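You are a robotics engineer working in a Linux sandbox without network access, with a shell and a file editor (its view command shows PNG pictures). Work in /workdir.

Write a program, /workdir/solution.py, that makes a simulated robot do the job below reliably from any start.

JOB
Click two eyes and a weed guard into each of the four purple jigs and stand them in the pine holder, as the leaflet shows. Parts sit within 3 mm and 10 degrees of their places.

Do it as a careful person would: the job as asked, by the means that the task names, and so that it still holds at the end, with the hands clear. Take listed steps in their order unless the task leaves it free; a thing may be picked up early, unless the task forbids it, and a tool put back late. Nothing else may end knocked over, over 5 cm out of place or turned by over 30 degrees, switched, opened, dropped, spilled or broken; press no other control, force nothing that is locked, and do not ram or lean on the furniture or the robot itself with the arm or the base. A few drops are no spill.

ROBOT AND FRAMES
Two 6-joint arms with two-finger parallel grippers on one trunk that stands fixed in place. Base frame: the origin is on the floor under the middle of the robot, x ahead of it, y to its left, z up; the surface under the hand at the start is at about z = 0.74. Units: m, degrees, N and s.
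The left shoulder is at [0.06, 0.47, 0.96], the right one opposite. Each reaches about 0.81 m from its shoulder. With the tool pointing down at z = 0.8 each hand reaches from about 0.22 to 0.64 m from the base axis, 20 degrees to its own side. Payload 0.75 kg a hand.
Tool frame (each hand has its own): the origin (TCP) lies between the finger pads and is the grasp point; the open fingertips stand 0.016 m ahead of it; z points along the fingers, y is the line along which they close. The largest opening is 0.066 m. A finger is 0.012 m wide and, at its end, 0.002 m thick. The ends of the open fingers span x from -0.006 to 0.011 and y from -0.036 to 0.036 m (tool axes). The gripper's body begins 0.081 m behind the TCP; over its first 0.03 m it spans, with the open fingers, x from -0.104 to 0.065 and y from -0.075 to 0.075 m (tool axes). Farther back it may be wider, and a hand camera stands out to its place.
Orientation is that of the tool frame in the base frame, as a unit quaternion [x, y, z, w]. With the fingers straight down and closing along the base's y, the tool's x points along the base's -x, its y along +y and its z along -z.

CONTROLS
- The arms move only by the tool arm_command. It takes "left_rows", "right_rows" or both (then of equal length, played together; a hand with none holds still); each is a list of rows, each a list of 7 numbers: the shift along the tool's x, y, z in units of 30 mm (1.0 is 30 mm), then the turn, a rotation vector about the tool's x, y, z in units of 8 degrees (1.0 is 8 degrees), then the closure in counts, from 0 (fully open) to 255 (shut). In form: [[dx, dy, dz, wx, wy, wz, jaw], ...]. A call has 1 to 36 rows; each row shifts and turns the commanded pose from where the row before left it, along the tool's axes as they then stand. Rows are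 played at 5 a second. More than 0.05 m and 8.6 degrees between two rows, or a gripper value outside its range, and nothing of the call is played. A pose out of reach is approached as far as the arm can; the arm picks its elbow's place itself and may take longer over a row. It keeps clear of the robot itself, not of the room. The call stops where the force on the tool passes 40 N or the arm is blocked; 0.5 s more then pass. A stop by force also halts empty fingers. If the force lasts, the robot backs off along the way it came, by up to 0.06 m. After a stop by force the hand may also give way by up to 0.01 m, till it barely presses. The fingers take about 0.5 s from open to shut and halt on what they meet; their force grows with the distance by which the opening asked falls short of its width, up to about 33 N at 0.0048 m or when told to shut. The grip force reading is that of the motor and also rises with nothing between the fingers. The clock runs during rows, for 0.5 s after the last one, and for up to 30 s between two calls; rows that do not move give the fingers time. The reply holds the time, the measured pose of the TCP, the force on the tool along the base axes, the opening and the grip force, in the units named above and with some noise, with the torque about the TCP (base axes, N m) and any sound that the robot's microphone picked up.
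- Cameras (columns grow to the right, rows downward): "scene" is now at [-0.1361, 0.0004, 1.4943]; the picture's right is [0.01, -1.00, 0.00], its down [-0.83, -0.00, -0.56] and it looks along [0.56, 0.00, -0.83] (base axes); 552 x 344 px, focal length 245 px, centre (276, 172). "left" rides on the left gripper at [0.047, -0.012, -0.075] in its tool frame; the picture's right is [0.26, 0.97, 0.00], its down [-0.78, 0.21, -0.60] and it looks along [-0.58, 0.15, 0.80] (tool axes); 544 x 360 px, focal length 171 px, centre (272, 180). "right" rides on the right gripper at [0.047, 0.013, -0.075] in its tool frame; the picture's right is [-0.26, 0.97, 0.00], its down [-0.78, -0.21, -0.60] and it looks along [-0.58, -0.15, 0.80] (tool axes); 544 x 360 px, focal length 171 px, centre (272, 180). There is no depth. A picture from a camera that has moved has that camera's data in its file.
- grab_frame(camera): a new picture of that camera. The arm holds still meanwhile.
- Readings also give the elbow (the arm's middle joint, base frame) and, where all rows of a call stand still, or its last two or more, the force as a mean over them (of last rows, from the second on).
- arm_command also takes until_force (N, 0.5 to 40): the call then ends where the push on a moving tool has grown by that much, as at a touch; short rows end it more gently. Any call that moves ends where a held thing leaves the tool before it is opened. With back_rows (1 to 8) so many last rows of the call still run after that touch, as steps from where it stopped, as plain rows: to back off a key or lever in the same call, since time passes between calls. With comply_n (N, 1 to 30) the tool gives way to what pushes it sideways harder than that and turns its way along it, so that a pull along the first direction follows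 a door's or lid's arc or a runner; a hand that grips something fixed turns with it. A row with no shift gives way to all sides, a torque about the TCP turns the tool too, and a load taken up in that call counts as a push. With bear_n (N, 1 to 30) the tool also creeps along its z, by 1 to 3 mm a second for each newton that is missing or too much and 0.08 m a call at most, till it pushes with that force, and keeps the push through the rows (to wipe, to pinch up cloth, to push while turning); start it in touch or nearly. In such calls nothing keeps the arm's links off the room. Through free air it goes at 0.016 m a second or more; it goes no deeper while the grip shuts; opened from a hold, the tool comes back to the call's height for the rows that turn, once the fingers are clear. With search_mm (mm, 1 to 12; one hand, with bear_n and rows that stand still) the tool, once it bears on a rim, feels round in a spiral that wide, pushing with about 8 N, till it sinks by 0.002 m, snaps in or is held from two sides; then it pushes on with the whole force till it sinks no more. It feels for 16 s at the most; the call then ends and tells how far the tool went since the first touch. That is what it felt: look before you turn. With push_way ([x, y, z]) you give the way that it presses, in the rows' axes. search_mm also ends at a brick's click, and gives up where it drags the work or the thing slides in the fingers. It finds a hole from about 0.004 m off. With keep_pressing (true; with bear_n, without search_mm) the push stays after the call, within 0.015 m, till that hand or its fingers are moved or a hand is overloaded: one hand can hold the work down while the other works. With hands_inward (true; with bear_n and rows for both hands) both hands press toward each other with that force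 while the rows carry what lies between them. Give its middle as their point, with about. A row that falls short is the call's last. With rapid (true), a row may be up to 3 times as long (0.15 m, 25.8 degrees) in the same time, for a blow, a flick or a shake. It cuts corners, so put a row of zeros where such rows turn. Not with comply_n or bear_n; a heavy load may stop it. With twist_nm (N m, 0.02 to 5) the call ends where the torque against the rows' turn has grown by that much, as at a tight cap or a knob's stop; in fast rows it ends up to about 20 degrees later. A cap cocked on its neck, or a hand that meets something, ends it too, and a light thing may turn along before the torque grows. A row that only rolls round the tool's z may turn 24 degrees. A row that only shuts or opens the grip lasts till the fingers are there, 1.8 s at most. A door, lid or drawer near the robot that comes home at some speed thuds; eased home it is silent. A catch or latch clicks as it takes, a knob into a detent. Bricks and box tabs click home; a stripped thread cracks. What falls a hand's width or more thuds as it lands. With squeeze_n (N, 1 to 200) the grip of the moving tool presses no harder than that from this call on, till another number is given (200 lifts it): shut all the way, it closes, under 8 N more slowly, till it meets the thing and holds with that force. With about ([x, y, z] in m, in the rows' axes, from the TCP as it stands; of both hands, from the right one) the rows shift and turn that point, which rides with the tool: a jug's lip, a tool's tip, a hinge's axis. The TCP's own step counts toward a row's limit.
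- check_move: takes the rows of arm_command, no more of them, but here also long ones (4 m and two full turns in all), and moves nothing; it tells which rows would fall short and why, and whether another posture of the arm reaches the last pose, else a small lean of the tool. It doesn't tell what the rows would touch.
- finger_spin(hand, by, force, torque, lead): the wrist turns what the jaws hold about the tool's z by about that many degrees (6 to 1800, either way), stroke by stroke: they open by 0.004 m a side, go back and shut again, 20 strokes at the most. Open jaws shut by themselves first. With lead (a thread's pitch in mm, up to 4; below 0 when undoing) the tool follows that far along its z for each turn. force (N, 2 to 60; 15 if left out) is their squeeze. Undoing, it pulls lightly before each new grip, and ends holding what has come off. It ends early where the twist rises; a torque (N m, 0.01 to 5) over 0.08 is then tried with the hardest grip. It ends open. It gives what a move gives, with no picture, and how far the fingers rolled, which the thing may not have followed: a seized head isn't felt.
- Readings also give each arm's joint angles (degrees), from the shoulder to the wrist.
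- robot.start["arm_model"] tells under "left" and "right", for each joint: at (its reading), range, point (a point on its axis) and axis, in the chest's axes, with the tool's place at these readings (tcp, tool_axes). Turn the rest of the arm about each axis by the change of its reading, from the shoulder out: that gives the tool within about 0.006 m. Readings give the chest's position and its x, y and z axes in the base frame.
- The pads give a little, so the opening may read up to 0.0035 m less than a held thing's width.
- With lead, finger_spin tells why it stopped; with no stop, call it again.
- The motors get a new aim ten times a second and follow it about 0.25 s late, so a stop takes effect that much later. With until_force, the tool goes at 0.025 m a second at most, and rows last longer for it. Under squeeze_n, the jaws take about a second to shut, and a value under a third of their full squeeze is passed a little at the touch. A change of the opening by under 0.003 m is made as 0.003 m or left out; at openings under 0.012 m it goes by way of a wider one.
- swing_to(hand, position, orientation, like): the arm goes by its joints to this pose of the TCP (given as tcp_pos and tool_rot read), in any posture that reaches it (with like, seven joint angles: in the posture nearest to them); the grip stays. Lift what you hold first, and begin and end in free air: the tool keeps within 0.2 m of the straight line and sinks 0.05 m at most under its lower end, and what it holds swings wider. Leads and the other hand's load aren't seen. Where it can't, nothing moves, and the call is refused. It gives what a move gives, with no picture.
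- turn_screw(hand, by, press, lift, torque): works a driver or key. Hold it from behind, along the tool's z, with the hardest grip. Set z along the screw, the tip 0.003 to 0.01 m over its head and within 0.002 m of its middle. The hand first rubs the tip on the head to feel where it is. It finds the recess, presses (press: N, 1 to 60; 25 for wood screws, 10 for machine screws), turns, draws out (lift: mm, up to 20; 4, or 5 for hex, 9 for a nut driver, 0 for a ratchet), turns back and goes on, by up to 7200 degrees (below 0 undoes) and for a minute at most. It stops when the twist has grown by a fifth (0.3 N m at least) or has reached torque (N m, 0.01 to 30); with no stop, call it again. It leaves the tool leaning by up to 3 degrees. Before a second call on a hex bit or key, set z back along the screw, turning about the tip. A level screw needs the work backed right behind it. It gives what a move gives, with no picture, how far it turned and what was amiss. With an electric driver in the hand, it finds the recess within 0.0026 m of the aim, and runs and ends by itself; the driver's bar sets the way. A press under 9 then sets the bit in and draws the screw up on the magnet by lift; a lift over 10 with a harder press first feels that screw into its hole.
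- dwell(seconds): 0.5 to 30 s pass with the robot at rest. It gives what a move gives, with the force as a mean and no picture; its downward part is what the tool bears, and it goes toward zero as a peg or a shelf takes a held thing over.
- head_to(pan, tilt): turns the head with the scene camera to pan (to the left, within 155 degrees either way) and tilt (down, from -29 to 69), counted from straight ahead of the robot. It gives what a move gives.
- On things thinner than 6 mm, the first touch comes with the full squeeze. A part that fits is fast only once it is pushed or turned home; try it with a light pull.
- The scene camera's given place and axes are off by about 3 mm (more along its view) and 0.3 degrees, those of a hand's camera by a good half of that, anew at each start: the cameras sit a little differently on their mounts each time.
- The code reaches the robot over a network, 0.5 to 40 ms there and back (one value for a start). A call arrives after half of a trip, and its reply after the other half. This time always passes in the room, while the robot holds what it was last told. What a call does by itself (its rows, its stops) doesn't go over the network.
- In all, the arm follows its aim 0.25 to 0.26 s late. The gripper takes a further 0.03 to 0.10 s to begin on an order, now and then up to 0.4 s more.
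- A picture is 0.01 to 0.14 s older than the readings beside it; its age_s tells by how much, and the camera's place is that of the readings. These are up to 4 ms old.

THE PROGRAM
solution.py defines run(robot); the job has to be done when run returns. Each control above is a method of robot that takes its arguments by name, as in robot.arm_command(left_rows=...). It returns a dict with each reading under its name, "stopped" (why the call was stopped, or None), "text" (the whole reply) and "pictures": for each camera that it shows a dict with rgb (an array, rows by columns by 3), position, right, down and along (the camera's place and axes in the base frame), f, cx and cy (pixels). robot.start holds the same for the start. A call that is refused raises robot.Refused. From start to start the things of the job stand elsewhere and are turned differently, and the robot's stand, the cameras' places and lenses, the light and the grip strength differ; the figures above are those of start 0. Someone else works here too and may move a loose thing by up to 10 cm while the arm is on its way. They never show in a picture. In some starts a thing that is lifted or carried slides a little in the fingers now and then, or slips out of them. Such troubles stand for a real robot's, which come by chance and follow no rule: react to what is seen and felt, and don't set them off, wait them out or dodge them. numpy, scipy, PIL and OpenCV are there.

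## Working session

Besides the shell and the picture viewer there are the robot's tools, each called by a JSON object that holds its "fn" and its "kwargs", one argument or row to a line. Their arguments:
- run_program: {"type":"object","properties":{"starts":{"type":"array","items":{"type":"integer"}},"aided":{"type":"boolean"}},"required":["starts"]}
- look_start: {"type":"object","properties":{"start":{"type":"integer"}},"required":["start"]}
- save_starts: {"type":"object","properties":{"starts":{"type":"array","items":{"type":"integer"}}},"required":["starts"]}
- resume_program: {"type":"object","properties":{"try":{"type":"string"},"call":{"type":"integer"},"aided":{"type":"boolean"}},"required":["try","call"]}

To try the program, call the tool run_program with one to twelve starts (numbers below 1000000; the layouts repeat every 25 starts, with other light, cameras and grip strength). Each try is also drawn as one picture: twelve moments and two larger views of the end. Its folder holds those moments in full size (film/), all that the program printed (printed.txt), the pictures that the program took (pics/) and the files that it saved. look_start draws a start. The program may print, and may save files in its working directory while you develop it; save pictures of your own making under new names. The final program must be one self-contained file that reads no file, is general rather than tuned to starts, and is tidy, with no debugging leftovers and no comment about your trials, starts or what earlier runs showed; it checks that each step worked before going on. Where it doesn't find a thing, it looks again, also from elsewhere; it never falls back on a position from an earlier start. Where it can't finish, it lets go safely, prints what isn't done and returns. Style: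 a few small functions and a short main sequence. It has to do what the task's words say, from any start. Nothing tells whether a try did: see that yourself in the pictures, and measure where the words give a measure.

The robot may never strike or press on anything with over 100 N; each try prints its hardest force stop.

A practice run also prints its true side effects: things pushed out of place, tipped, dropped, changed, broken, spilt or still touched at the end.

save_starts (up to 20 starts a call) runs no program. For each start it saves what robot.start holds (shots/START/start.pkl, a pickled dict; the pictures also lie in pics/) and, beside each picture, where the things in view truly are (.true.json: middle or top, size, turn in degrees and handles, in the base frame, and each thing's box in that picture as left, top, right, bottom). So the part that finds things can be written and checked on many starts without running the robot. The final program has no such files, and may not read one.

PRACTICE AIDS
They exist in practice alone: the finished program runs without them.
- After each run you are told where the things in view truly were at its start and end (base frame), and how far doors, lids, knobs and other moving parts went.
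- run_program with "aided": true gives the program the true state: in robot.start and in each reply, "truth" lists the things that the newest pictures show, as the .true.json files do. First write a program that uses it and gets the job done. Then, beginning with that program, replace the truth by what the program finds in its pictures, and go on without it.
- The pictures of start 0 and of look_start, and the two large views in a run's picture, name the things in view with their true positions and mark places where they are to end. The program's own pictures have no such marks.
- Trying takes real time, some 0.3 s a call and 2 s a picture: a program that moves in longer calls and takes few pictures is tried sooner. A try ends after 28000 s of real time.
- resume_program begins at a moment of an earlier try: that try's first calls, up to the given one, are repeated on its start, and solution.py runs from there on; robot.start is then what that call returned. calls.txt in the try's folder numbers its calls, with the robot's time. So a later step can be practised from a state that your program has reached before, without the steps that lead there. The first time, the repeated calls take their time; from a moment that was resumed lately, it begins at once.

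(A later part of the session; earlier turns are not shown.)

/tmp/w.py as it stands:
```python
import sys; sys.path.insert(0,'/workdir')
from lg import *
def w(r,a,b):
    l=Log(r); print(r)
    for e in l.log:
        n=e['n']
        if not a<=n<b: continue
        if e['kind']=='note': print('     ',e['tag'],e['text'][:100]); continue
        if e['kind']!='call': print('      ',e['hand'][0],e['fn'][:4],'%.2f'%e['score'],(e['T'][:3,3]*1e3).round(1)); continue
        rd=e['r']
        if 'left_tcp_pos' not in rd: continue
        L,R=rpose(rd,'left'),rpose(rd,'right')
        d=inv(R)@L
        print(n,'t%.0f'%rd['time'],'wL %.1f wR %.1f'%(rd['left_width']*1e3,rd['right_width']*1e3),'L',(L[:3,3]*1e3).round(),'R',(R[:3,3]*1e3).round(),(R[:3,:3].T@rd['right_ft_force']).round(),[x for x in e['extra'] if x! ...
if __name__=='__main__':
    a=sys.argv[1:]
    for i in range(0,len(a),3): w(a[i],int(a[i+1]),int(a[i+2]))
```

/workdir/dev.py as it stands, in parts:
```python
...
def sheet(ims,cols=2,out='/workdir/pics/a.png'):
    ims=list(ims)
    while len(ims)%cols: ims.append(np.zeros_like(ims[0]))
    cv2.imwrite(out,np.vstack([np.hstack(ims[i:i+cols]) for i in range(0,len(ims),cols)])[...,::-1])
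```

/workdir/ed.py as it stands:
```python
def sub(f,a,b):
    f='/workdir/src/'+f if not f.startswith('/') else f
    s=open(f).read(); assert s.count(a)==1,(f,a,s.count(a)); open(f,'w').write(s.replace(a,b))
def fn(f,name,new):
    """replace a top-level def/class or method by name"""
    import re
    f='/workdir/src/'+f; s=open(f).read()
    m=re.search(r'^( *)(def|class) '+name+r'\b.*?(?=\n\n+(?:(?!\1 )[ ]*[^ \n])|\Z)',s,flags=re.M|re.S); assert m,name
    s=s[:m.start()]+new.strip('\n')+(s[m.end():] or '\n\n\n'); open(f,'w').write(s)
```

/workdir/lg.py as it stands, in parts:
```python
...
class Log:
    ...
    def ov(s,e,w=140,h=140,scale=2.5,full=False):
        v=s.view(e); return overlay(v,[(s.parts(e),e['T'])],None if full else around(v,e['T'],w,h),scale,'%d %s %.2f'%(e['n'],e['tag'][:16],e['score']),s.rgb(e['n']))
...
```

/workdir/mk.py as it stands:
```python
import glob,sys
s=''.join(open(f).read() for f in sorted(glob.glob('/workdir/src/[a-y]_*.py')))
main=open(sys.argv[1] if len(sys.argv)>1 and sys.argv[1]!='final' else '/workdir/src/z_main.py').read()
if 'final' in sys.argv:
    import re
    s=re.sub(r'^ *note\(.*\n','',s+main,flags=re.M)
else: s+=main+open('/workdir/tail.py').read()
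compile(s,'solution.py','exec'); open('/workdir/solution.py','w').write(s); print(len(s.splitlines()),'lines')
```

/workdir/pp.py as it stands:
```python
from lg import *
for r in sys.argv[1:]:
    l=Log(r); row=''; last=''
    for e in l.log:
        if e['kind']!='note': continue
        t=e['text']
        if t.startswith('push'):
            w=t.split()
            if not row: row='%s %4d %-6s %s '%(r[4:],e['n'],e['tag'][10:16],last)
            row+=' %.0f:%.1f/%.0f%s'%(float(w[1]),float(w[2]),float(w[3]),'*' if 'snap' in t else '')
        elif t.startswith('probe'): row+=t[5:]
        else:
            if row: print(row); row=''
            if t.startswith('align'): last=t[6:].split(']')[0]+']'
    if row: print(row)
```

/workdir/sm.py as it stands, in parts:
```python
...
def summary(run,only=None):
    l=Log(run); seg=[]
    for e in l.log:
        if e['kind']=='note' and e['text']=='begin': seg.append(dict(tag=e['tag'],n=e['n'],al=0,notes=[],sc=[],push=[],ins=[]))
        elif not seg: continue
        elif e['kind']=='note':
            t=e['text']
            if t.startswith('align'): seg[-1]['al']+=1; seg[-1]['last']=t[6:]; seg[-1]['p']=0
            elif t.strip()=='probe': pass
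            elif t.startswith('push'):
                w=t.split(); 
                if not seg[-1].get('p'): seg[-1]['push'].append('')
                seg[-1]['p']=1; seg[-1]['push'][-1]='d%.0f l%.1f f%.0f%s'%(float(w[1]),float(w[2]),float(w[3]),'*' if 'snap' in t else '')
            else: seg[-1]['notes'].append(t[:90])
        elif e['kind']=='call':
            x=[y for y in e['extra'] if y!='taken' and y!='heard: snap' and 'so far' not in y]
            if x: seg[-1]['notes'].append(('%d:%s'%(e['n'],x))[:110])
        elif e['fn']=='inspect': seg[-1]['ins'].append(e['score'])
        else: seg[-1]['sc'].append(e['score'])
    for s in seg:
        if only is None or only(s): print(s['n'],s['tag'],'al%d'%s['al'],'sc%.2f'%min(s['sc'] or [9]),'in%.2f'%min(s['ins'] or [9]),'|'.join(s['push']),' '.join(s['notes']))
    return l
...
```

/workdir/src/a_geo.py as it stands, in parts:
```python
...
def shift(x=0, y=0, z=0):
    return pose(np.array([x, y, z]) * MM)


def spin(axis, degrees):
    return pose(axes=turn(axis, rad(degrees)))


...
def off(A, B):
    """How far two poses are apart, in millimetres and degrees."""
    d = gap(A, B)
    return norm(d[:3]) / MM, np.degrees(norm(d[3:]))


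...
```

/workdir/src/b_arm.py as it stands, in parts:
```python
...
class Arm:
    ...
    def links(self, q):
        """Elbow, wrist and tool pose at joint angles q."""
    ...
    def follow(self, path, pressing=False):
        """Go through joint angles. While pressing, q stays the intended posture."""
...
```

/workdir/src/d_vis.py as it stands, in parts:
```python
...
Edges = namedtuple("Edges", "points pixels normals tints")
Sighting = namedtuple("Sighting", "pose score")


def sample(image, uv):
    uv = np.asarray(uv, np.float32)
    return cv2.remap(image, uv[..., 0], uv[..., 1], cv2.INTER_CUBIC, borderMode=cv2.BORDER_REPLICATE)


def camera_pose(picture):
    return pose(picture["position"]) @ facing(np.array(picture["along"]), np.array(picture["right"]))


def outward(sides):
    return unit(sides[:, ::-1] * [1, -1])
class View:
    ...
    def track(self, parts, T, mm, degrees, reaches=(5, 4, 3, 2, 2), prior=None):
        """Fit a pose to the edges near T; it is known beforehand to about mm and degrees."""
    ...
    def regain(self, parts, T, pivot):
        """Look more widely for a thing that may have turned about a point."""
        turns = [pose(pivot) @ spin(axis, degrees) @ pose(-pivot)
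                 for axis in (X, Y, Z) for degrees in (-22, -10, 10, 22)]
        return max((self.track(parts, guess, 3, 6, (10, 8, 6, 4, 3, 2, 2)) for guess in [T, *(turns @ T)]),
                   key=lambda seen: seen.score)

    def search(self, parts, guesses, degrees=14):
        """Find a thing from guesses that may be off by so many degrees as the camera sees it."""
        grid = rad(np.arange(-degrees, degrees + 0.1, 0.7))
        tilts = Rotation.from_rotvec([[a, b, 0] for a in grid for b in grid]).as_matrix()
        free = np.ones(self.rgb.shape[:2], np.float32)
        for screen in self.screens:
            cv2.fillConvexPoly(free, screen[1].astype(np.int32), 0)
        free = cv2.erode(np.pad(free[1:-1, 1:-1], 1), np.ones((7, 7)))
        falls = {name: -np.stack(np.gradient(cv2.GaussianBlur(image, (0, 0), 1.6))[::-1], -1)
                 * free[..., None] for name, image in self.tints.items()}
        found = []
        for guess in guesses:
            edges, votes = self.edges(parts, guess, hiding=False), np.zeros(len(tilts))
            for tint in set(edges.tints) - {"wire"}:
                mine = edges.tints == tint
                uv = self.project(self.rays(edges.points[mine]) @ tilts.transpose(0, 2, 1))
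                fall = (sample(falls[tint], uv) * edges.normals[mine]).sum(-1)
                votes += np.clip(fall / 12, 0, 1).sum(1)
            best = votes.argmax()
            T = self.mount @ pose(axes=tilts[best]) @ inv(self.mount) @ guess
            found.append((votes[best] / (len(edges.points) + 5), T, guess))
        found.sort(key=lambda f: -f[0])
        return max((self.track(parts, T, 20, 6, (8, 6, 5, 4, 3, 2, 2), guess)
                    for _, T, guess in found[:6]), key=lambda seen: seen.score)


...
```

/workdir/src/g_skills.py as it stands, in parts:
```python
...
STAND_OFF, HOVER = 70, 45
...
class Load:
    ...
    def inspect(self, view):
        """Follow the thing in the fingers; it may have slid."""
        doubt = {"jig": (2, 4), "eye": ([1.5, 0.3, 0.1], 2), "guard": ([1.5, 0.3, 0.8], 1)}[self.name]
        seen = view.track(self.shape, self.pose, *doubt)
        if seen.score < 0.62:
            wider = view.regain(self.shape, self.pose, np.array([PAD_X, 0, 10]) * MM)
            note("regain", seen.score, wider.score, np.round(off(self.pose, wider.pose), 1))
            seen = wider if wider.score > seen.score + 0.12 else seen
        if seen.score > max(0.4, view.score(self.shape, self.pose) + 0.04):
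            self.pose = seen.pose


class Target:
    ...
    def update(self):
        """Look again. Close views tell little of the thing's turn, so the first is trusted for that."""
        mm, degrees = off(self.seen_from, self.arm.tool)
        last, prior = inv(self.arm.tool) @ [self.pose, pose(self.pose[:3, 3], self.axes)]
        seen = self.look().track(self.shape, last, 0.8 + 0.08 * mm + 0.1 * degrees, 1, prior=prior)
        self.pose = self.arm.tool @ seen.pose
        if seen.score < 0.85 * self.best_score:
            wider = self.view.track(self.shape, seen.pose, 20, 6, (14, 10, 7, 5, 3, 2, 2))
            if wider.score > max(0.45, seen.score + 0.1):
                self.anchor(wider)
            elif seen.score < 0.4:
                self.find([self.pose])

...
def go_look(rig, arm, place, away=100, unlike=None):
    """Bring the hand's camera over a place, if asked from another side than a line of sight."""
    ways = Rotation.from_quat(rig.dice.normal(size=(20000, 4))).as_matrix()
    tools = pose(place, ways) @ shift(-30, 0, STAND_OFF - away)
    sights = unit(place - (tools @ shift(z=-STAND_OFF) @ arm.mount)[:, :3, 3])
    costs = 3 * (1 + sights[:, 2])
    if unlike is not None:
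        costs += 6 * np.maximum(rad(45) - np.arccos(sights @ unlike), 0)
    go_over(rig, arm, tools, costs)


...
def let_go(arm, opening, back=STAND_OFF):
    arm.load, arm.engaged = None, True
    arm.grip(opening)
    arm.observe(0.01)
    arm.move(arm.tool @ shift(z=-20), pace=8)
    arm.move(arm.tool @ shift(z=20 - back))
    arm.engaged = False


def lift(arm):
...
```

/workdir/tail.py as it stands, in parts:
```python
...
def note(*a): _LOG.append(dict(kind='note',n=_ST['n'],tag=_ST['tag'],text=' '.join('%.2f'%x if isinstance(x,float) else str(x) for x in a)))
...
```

```bash
cd /workdir; python - <<'E'
from ed import *
sub('d_vis.py','''    def search(self, parts, guesses, degrees=14):
        """Find a thing from guesses that may be off by so many degrees as the camera sees it."""
''','''    def search(self, parts, guesses):
        """Find a thing from rough guesses; the search widens if it does not show clearly."""
        seen = self.sweep(parts, guesses, 14)
        if seen.score < 0.8:
            seen = unless_better(seen, [self.sweep(parts, guesses, 24)])
            seen = unless_better(seen, [self.track(parts, seen.pose @ spin(axis, degrees), 20, 6, WIDE)
                                        for axis in (X, Y, Z) for degrees in (-7, 7)])
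        return seen

    def sweep(self, parts, guesses, degrees):
        """The best fit from guesses that may be off by so many degrees as the camera sees it."""
''')
sub('d_vis.py','''        return max((self.track(parts, T, 20, 6, (8, 6, 5, 4, 3, 2, 2), guess)
                    for _, T, guess in found[:6]), key=lambda seen: seen.score)''','''        return clearest(self.track(parts, T, 20, 6, (8, 6, 5, 4, 3, 2, 2), guess) for _, T, guess in found[:6])''')
sub('d_vis.py','''        return max((self.track(parts, guess, 3, 6, (10, 8, 6, 4, 3, 2, 2)) for guess in [T, *(turns @ T)]),
                   key=lambda seen: seen.score)''','''        return clearest(self.track(parts, guess, 3, 6, (10, 8, 6, 4, 3, 2, 2)) for guess in [T, *(turns @ T)])''')
sub('d_vis.py','''Sighting = namedtuple("Sighting", "pose score")
''','''Sighting = namedtuple("Sighting", "pose score")
WIDE = 14, 10, 7, 5, 3, 2, 2


def clearest(sightings):
    return max(sightings, key=lambda seen: seen.score)


def unless_better(seen, others):
    """This sighting, unless one of the others is clearly better."""
    other = clearest(others)
    return other if other.score > seen.score + 0.1 else seen
''')
sub('g_skills.py','20, 6, (14, 10, 7, 5, 3, 2, 2))','20, 6, WIDE)')
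sub('g_skills.py','''            seen = wider if wider.score > seen.score + 0.12 else seen''','''            seen = unless_better(seen, [wider])''')
sub('g_skills.py','''            note("regain", seen.score, wider.score, np.round(off(self.pose, wider.pose), 1))
''','''            note("regain", seen.score, wider.score, np.round(off(self.pose, wider.pose), 1)) if wider.score > seen.score + 0.1 else 0
''')
sub('g_skills.py','shift(-30, 0, STAND_OFF - away)','shift(-18, 0, STAND_OFF - away)')
sub('f_rig.py','''        arm.engaged = False
        arm.follow(path)''','''        arm.engaged = False
        note("way", len(path), (arm.links(path)[2][:, 0, 3].min() - self.holder[0, 3]), arm.links(path)[2][:, 2, 3].max()) if arm.load else 0
        arm.follow(path)''')
sub('/workdir/sm.py',"elif t.strip()=='probe': pass","elif t.startswith(('way','width')): pass")
E
python mk.py
```

```text
1381 lines
```

{"fn": "run_program", "kwargs": {
  "starts": [59,55],
  "aided": true
}}

```text
start 59: the program ran to its end; ended at 1641 s after 1139 calls; force stops 0; side effects: none; picture: runs/029_start59/film.png
truly, at the start (base frame, m): pine jig holder middle [0.519, 0.068, 0.756], turned 12.0 degrees; musky jig middle [0.483, 0.436, 0.764], turned -89.0 degrees; musky jig middle [0.527, 0.431, 0.764], turned -94.0 degrees; musky jig middle [0.576, 0.435, 0.764], turned -87.0 degrees; musky jig middle [0.62, 0.43, 0.764], turned -92.0 degrees; stem eye middle [0.443, -0.12, 0.763], turned -101.0 degrees; long weed guard middle [0.567, -0.138, 0.785], turned -101.0 degrees; stem eye middle [0.436, -0.159, 0.763], turned -101.0 degrees; long weed guard middle [0.559, -0.181, 0.785], turned -101.0 degrees; stem eye middle [0.428, -0.198, 0.763], turned -101.0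 degrees; long weed guard middle [0.551, -0.224, 0.785], turned -101.0 degrees; stem eye middle [0.421, -0.238, 0.763], turned -101.0 degrees; long weed guard middle [0.542, -0.267, 0.785], turned -101.0 degrees; eye and guard board middle [0.496, -0.191, 0.752], turned -101.0 degrees
truly, at the end (base frame, m): pine jig holder middle [0.519, 0.068, 0.756], turned 12.0 degrees; musky jig middle [0.62, 0.095, 0.779], turned 101.0 degrees; musky jig middle [0.553, 0.081, 0.779], turned 102.0 degrees; musky jig middle [0.483, 0.067, 0.779], turned 102.0 degrees; musky jig middle [0.415, 0.054, 0.779], turned 102.0 degrees; stem eye middle [0.551, 0.046, 0.771], turned 102.0 degrees; stem eye middle [0.568, 0.049, 0.771], turned 102.0 degrees; long weed guard middle [0.554, 0.076, 0.795], turned 36.0 degrees; stem eye middle [0.482, 0.032, 0.771], turned 102.0 degrees; stem eye middle [0.499, 0.036, 0.771], turned 102.0 degrees; long weed guard middle [0.484, 0.063, 0.795], turned 38.0 degrees; stem eye middle [0.431, 0.022, 0.771], turned 102.0 degrees; long weed guard middle [0.416, 0.049, 0.795], turned 57.0 degrees; jig board middle [0.544, 0.436, 0.747], turned -91.0 degrees; towel tray middle [0.535, -0.657, 0.751], turned -90.0 degrees; eye and guard board middle [0.496, -0.193, 0.752], turned -101.0 degrees
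EXC in take_over:right 372 Trouble('the hand does not get to its mark')
Trying again: the hand does not get to its mark
4 jigs stand in the holder
calls 1139

start 55: the program ran to its end; ended at 2241 s after 1501 calls; force stops 0; side effects: wj jig4 is still touched; wj eye a4 is still touched; picture: runs/029_start55/film.png
truly, at the start (base frame, m): pine jig holder middle [0.582, 0.08, 0.756], turned -169.0 degrees; musky jig middle [0.534, 0.373, 0.764], turned -67.0 degrees; musky jig middle [0.576, 0.384, 0.764], turned -72.0 degrees; musky jig middle [0.621, 0.407, 0.764], turned -65.0 degrees; musky jig middle [0.663, 0.417, 0.764], turned -70.0 degrees; stem eye middle [0.482, -0.135, 0.763], turned -75.0 degrees; stem eye middle [0.535, -0.12, 0.763], turned -75.0 degrees; long weed guard middle [0.6, -0.096, 0.785], turned -75.0 degrees; stem eye middle [0.492, -0.173, 0.763], turned -75.0 degrees; stem eye middle [0.545, -0.159, 0.763], turned -75.0 degrees; long weed guard middle [0.612, -0.138, 0.785], turned -75.0 degrees; stem eye middle [0.503, -0.212, 0.763], turned -75.0 degrees; stem eye middle [0.556, -0.197, 0.763], turned -75.0 degrees; long weed guard middle [0.624, -0.18, 0.785], turned -75.0 degrees; stem eye middle [0.514, -0.25, 0.763], turned -75.0 degrees; long weed guard middle [0.636, -0.223, 0.785], turned -75.0 degrees
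truly, at the end (base frame, m): pine jig holder middle [0.582, 0.08, 0.756], turned -169.0 degrees; musky jig middle [0.686, 0.093, 0.779], turned -80.0 degrees; musky jig middle [0.619, 0.079, 0.779], turned -78.0 degrees; musky jig middle [0.55, 0.067, 0.779], turned -78.0 degrees; musky jig middle [0.559, 0.476, 0.924], turned -3.0 degrees; stem eye middle [0.671, 0.125, 0.771], turned -80.0 degrees; long weed guard middle [0.686, 0.098, 0.795], turned -146.0 degrees; long weed guard middle [0.618, 0.084, 0.795], turned -157.0 degrees; long weed guard middle [0.549, 0.072, 0.795], turned -144.0 degrees; stem eye middle [0.53, -0.47, 0.939], turned -10.0 degrees; stem eye middle [0.565, -0.234, 0.763], turned -76.0 degrees; long weed guard middle [0.634, -0.222, 0.785], turned -75.0 degrees; jig board middle [0.59, 0.396, 0.747], turned -69.0 degrees; towel tray middle [0.585, -0.657, 0.751], turned -90.0 degrees; eye and guard board middle [0.559, -0.174, 0.752], turned -75.0 degrees
EXC in take_over:left 100 Trouble('a thing is not where it was expected')
Trying again: a thing is not where it was expected
EXC in check_berth:left 976 Trouble('the jig does not stand right')
Trying again: the jig does not stand right
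EXC in fit:right,left eye 1150 Trouble('the jig has slid in the fingers')
Trying again: the jig has slid in the fingers
EXC in fit:right,left eye 1332 Trouble('the right arm cannot reach that far')
Trying again: the right arm cannot reach that far
EXC in fit:right,left eye 1368 Trouble('the hand does not get to its mark')
Trying again: the hand does not get to its mark
EXC in fit:right,left eye 1379 Trouble('a thing is not where it was expected')
Trying again: a thing is not where it was expected
EXC in fit:right,left eye 1390 Trouble('a thing is not where it was expected')
Trying again: a thing is not where it was expected
EXC in fit:right,left eye 1401 Trouble('a thing is not where it was expected')
Trying again: a thing is not where it was expected
EXC in fit:right,left eye 1412 Trouble('a thing is not where it was expected')
Trying again: a thing is not where it was expected
EXC in fit:right,left eye 1424 Trouble('a thing is not where it was expected')
Trying again: a thing is not where it was expected
EXC in fit:right,left eye 1436 Trouble('a thing is not where it was expected')
Trying again: a thing is not where it was expected
EXC in fit:right,left eye 1447 Trouble('a thing is not where it was expected')
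Trying again: a thing is not where it was expected
EXC in fit:right,left eye 1458 Trouble('a thing is not where it was expected')
Trying again: a thing is not where it was expected
EXC in fit:right,left eye 1472 Trouble('a thing is not where it was expected')
Trying again: a thing is not where it was expected
EXC in fit:right,left eye 1483 Trouble('a thing is not where it was expected')
Trying again: a thing is not where it was expected
EXC in fit:right,left eye 1494 Trouble('a thing is not where it was expected')
Trying again: a thing is not where it was expected
EXC in take_over:right 1498 Trouble('no posture reaches there')
Trying again: no posture reaches there
EXC in take_over:right 1499 Trouble('no posture reaches there')
Trying again: no posture reaches there
EXC in take_over:right 1500 Trouble('no posture reaches there')
Trying again: no posture reaches there
EXC in take_over:right 1501 Trouble('no posture reaches there')
Trying again: no posture reaches there
3 jigs stand in the holder
calls 1501
```

```bash
cd /workdir; python sm.py 029_start55 | cut -c1-260 | sed -n 1,8p; echo ...; python sm.py 029_start55 | cut -c1-330 | awk '$1>930' | head -24; python - <<'E'
from lg import *
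for r in ('029_start55','029_start59'):
    l=Log(r); W=np.array([[float(x) for x in e['text'].split()[1:]] for e in l.log if e['kind']=='note' and e['text'].startswith('way')])
    np.set_printoptions(precision=2); print(r,len(W),np.percentile(W,[0,10,50,90,100],axis=0).T)
    print([e['text'][7:16] for e in l.log if e['kind']=='note' and e['text'].startswith('fitted')])
E
```

```text
029_start55
2 fetch_jig: al3 sc0.87 in0.84  
20 fetch_part:right,eye al4 sc0.28 in0.60  
36 fit:right,left eye al5 sc0.70 in0.70 d34 l0.1 f21* fitted 0.74 0.07 heard: snap
67 take_over:right al7 sc0.70 in0.78  
94 take_over:left al0 sc0.45 in0.72  EXC Trouble('a thing is not where it was expected')
104 take_over:left al4 sc0.79 in0.75  
122 fetch_part:right,eye al6 sc0.87 in0.70  
...
952 stand:left al5 sc0.76 in0.68  down [ 0.7  0.  -0.7]
972 check_berth:left al0 sc0.78 in9.00  view 0.78 0.86 [ 0.1 -0.1 -1. ] view 0.80 0.87 [ 0.1 -0.8 -0.6] stands [ 0.1 -0.6  0.7  1.5 -0.7 -3.7] EXC Trouble('the jig does not stand right')
978 fetch_jig: al5 sc0.65 in0.70  
1000 take_over:right al6 sc0.76 in0.76  
1026 take_over:left al4 sc0.58 in0.68  
1045 stand:left al3 sc0.78 in0.70  down [-0.1  1.5  0.3]
1060 check_berth:left al0 sc0.80 in9.00  view 0.80 0.82 [ 0.2 -0.2 -0.9] view 0.89 0.89 [ 0.7  0.2 -0.7] stands [-0.4  0.9  0.4 -1.2  0.9  0.2]
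1064 fetch_jig: al6 sc0.82 in0.86  
1091 fetch_part:right,eye al7 sc0.85 in0.73  
1113 fit:right,left eye al8 sc0.72 in0.81 d40 l-6.2 f23 EXC Trouble('the jig has slid in the fingers')
1154 take_over:right al12 sc0.18 in0.23  regain 0.23 0.76 [ 5.9 22.7]
1198 take_over:left al4 sc0.82 in0.71  
1217 fetch_part:right,eye al4 sc0.17 in0.34  regain 0.34 0.54 [ 2.1 13.5]
1233 fit:right,left eye al22 sc0.11 in0.32 d65 l0.2 f35|d12 l9.2 f28|d12 l9.5 f27|d12 l9.2 f26|d12 l8.7 f25|d12 l9.0 f27 regain 0.54 0.79 [ 1.6 20.1] regain 0.50 0.67 [ 1.8 29.9] regain 0.32 0.71 [ 2.6 18. ] EXC Trouble('the right arm cannot reach that far')
1336 fit:right,left eye al10 sc0.06 in0.53  regain 0.59 0.71 [ 0.4 21.6] EXC Trouble('the hand does not get to its mark')
1372 fit:right,left eye al0 sc0.05 in0.18  regain 0.18 0.65 [ 1.8 23.8] EXC Trouble('a thing is not where it was expected')
1383 fit:right,left eye al0 sc0.03 in0.47  EXC Trouble('a thing is not where it was expected')
1394 fit:right,left eye al0 sc0.12 in0.58  regain 0.58 0.74 [0.8 5.9] EXC Trouble('a thing is not where it was expected')
1405 fit:right,left eye al0 sc0.08 in0.68  EXC Trouble('a thing is not where it was expected')
1416 fit:right,left eye al0 sc0.24 in0.58  regain 0.58 0.74 [3.3 3.3] EXC Trouble('a thing is not where it was expected')
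1428 fit:right,left eye al0 sc0.05 in0.33  regain 0.45 0.57 [ 3.1 31.9] regain 0.33 0.67 [ 1.2 28.2] EXC Trouble('a thing is not where it was expected')
1440 fit:right,left eye al0 sc0.22 in0.67  EXC Trouble('a thing is not where it was expected')
1451 fit:right,left eye al0 sc0.00 in0.63  EXC Trouble('a thing is not where it was expected')
1462 fit:right,left eye al1 sc0.17 in0.58  regain 0.58 0.68 [ 1.6 11.1] EXC Trouble('a thing is not where it was expected')
029_start55 100 [[ 2.   12.   20.   30.   50.  ]
 [-0.11 -0.1  -0.08 -0.06 -0.03]
 [ 0.91  0.94  0.96  1.01  1.1 ]]
['0.74 0.07', '0.78 0.05', '0.72 0.10', '0.70 0.10', '0.76 0.06', '0.64 0.13', '0.80 0.05', '0.77 0.06', '0.66 0.09']
029_start59 46 [[11.   13.5  21.5  37.5  47.  ]
 [-0.12 -0.1  -0.07 -0.04 -0.02]
 [ 0.9   0.93  0.96  1.05  1.09]]
['0.77 0.07', '0.77 0.08', '0.70 0.09', '0.68 0.09', '0.83 0.05', '0.69 0.10', '0.78 0.08', '0.83 0.05', '0.73 0.10', '0.77 0.09', '0.80 0.07', '0.62 0.12']
```

```bash
cd /workdir; python pp.py 029_start55 | tail -9 | cut -c1-220; python - <<'E'
from lg import *
l=Log('029_start55')
ims=[]
def pick(n,fn): 
    c=[e for e in l.looks if e['n']>=n and e['fn'] in fn]; n=c[0]['n']; return [e for e in c if e['n']==n][-1]
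for n,fn in [(20,('find',)),(26,('update',)),(33,('inspect',)),(98,('find',)),(1115,('inspect',)),(1135,('update',)),(1156,('inspect','<genexpr>')),(1217,('find',)),(1229,('inspect',)),(1235,('inspect',)),(1375,('inspect',)),(1378,('find',))]:
    e=pick(n,fn); ims.append(l.ov(e,scale=.72,full=True))
sheet(ims,4)
E
```

```text
start55  838 right  [ 0.1 -0.3 -0.5]  5:3.2/14 8:0.5/13 11:-1.2/13 14:-2.3/14 17:-2.9/15 20:-2.2/16 24:-2.5/16 28:-2.6/18 32:-2.5/19 36:-3.7/21*
start55  890 guard  [ 0.1 -0.2 -0.1]  6:2.0/4 9:0.8/5 12:0.4/7 15:0.8/8 18:-0.2/16*
start55 1139 left e [-0.7  1.5 -1.5]  5:2.4/14 8:1.0/16 11:1.6/16 14:1.4/14 17:1.2/16 20:1.7/15 24:1.1/17 28:0.6/20 32:0.5/23 36:-3.5/14 40:-6.2/23
start55 1255 left e [-0.1  0.4 -0. ]  6:3.3/14 9:1.6/12 12:1.5/15 15:1.7/14 18:1.4/17 21:1.9/17 25:2.1/20 29:1.7/22 33:1.6/24 37:-0.8/25 41:-0.8/26 45:-0.6/27 49:-0.5/30 53:0.2/31 57:0.2/32 61:-0.1/34 65:0.2/35
start55 1290 left e [ 1.  -0.6  0.1]  6:9.0/23 9:8.9/27 12:9.2/28
start55 1297 left e [0.2 0.2 0. ]  6:9.4/23 9:9.0/25 12:9.5/27
start55 1303 left e [-0.3 -0.2 -0. ]  6:9.1/23 9:9.3/24 12:9.2/26
start55 1309 left e [-0.1 -0.4 -0.2]  6:8.4/24 9:8.4/23 12:8.7/25
start55 1315 left e [-0.3  0.3  0. ]  6:8.8/23 9:9.0/25 12:9.0/27
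```

View /workdir/pics/a.png

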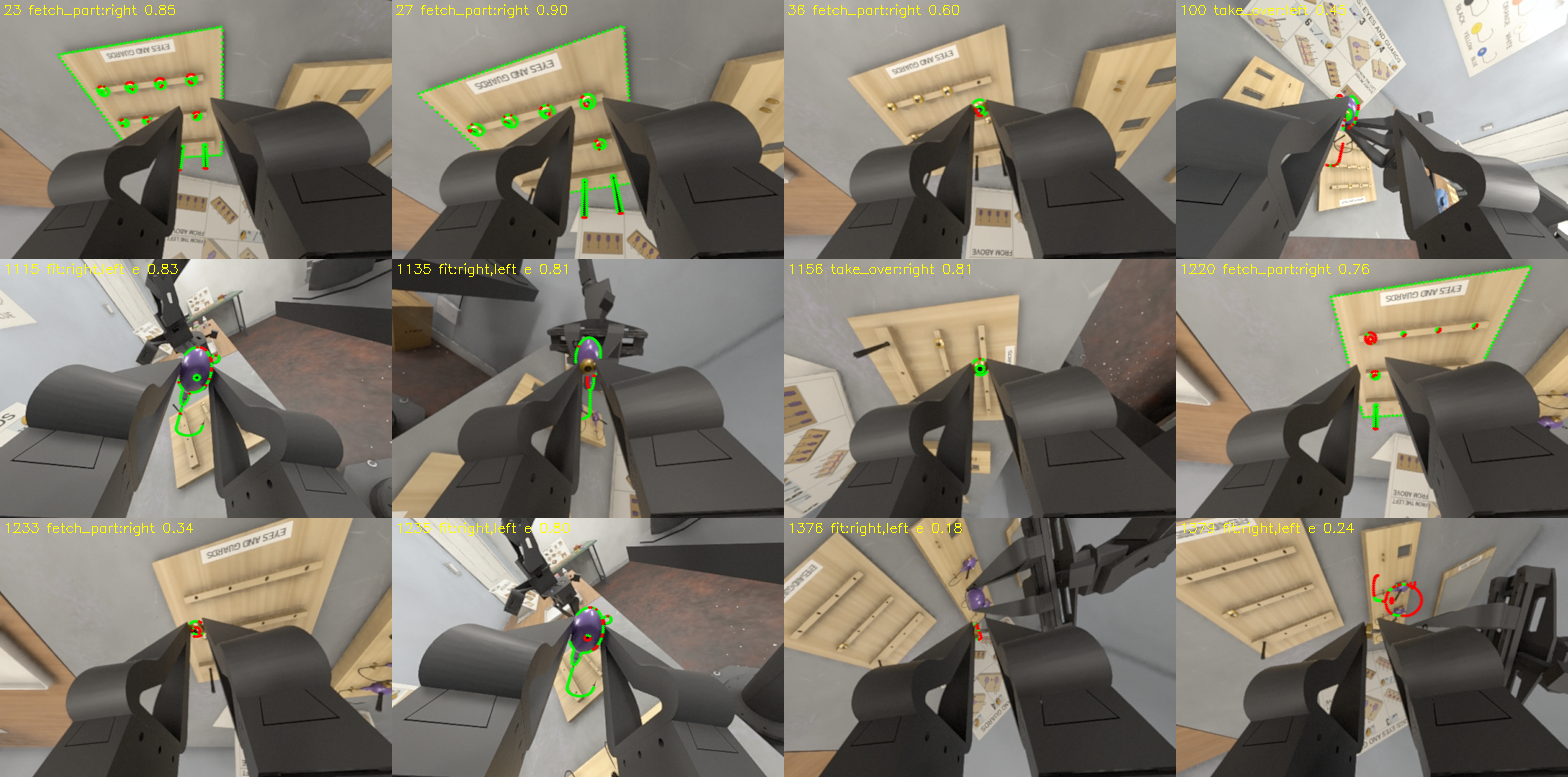

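```bash
cd /workdir; python - <<'E'
from lg import *
l=Log('029_start55')
ims=[]
for a,b in ((1154,1175),(1220,1240)):
    es={ (e['n'],e['fn']=='inspect' or e['fn'][0]=='<'):e for e in l.looks if a<=e['n']<=b and e['hand']=='right' and e['fn']!='<genexpr>'}
    for k,e in es.items():
        if a==1220 or not k[1]: ims.append(l.ov(e,70,60,3.6))
print(len(ims)); sheet(ims[:18],6)
E
python /tmp/w.py 029_start55 1154 1176 029_start55 1220 1240 | grep -v "<gen" | cut -c1-130
```

```text
19
029_start55
      take_over:right begin
      take_over:right way 15 -0.08 0.94
1155 t1666 wL 22.1 wR 11.7 L [527. 471. 946.] R [ 508. -246.  849.] [1. 4. 2.] []
       r insp 0.81 [ 3.6  0.  15.5]
       r find 0.92 [ 6.3  3.5 83.6]
1157 t1668 wL 22.1 wR 11.7 L [527. 471. 946.] R [ 509. -252.  806.] [-2. -6.  0.] []
       r insp 0.84 [ 3.6  0.1 15.5]
       r upda 0.91 [ 4.7 -2.7 40.2]
      take_over:right align [ 1.2  3.  -0.3] [-0.4 -0.  -0.3]
1159 t1670 wL 22.1 wR 11.7 L [527. 471. 946.] R [ 511. -253.  806.] [-2. -6.  0.] []
       r insp 0.74 [ 3.6  0.1 15.5]
       r upda 0.93 [ 2.8 -0.7 40.8]
      take_over:right align [-0.6  1.   0.2] [-0.4  0.1 -0.1]
1161 t1671 wL 22.1 wR 11.7 L [527. 471. 946.] R [ 509. -252.  789.] [1. 1. 1.] []
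1162 t1672 wL 22.1 wR 11.7 L [527. 471. 946.] R [ 512. -251.  790.] [ -3. -11.   0.] []
       r insp 0.71 [ 3.7  0.1 15.5]
       r upda 0.93 [ 4.5  0.7 25.1]
      take_over:right align [ 1.  -0.5  0.6] [-0.4  0.1 -0.2]
1164 t1674 wL 22.1 wR 11.7 L [527. 471. 946.] R [ 512. -253.  790.] [1. 4. 2.] []
       r insp 0.84 [ 3.6  0.1 15.5]
       r upda 0.93 [ 2.5 -0.1 24.1]
      take_over:right align [-1.   0.3 -0.5] [-0.3  0.2 -0.2]
1166 t1675 wL 22.1 wR 11.7 L [527. 471. 946.] R [ 513. -253.  791.] [-3. -7.  1.] []
1167 t1677 wL 22.1 wR 11.7 L [527. 471. 946.] R [ 512. -253.  790.] [0. 1. 1.] []
       r insp 0.84 [ 3.5  0.1 15.5]
       r upda 0.94 [ 2.9 -0.6 24.6]
      take_over:right align [-0.7  0.7  0.1] [-0.1  0.2 -0.1]
1169 t1678 wL 22.1 wR 11.7 L [527. 471. 946.] R [ 513. -252.  790.] [-1. -6. -1.] []
       r insp 0.81 [ 3.6  0.1 15.5]
       r upda 0.93 [ 3.5  0.6 24. ]
      take_over:right align [-0.1 -0.5 -0.5] [-0.1  0.1 -0.2]
1171 t1680 wL 22.1 wR 11.7 L [527. 471. 947.] R [ 513. -252.  786.] [ 1.  7. -3.] []
1172 t1682 wL 22.1 wR 23.8 L [527. 471. 947.] R [ 513. -251.  786.] [-0.  3. -3.] []
1173 t1684 wL 22.1 wR 23.8 L [527. 471. 947.] R [ 515. -252.  806.] [-1. -4.  1.] []
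1174 t1686 wL 22.1 wR 23.8 L [527. 471. 947.] R [ 517. -253.  857.] [ -3. -10.  -1.] []
1175 t1687 wL 22.1 wR 23.8 L [527. 471. 947.] R [ 516. -253.  857.] [-2. -9. -1.] []
      take_over:right way 18 -0.07 0.99
029_start55
       r find 0.76 [ 8.  -0.4 85.4]
1221 t1745 wL 22.7 wR 22.3 L [497.  63. 867.] R [ 515. -253.  822.] [-7.  2. -1.] []
       r upda 0.74 [ 3.1 -1.3 56.1]
      fetch_part:right,eye align [ 0.9  1.1 -0.1] [-0.3 -0.4  0. ]
1223 t1746 wL 22.7 wR 22.3 L [497.  63. 867.] R [ 515. -253.  796.] [ 3. -1.  2.] []
       r upda 0.73 [ 2.7 -1.7 30.3]
      fetch_part:right,eye align [ 1.3  1.5 -0.3] [-0.4 -0.5 -0.1]
1225 t1748 wL 22.7 wR 22.3 L [498.  63. 867.] R [ 515. -255.  782.] [ 0. -0.  1.] []
1226 t1749 wL 22.7 wR 22.3 L [498.  63. 867.] R [ 514. -254.  782.] [10. -3.  1.] []
       r upda 0.73 [ 1.8 -1.2 16.2]
      fetch_part:right,eye align [ 2.   1.1 -0.2] [-0.2 -0.2 -0.4]
1228 t1750 wL 22.7 wR 22.3 L [498.  63. 867.] R [ 517. -255.  782.] [ 2. -2.  1.] []
       r upda 0.71 [ 3.7  0.3 15.8]
      fetch_part:right,eye align [ 0.1 -0.3  0.2] [-0.3 -0.3 -0.3]
1230 t1752 wL 22.7 wR 11.3 L [498.  63. 868.] R [ 517. -255.  782.] [ 3. -1.  0.] []
      fetch_part:right,eye width 11.30
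1231 t1754 wL 22.7 wR 11.3 L [498.  63. 868.] R [ 518. -254.  795.] [ 5. -2.  1.] []
1232 t1756 wL 22.7 wR 11.3 L [498.  63. 868.] R [ 519. -253.  844.] [ 3. -1.  2.] []
       r insp 0.34 [ 1.  -0.5 15.8]
      fetch_part:right,eye regain 0.34 0.54 [ 2.1 13.5]
      fit:right,left eye begin
      fit:right,left eye way 16 -0.09 0.95
1234 t1760 wL 22.7 wR 11.3 L [503.  -3. 944.] R [ 520. -253.  845.] [-3. -0.  2.] []
       l insp 0.80 [ 4.2 -0.3  6.5]
      fit:right,left eye way 33 -0.10 0.96
1236 t1768 wL 22.7 wR 11.2 L [503.  -3. 945.] R [ 486. -103.  952.] [-1. -2.  1.] []
       r insp 0.54 [ 1.9 -1.1 15.6]
      fit:right,left eye regain 0.54 0.79 [ 1.6 20.1]
       r find 0.78 [-5.8 25.1 79.4]
1238 t1771 wL 22.7 wR 11.2 L [504.  -3. 944.] R [504. -89. 962.] [ 2. -1.  0.] []
       r insp 0.52 [ 1.5  0.5 16. ]
       r upda 0.11 [ 8.4 22.9 59.2]
       r upda 0.21 [ 6.3 15.6 95.1]
```

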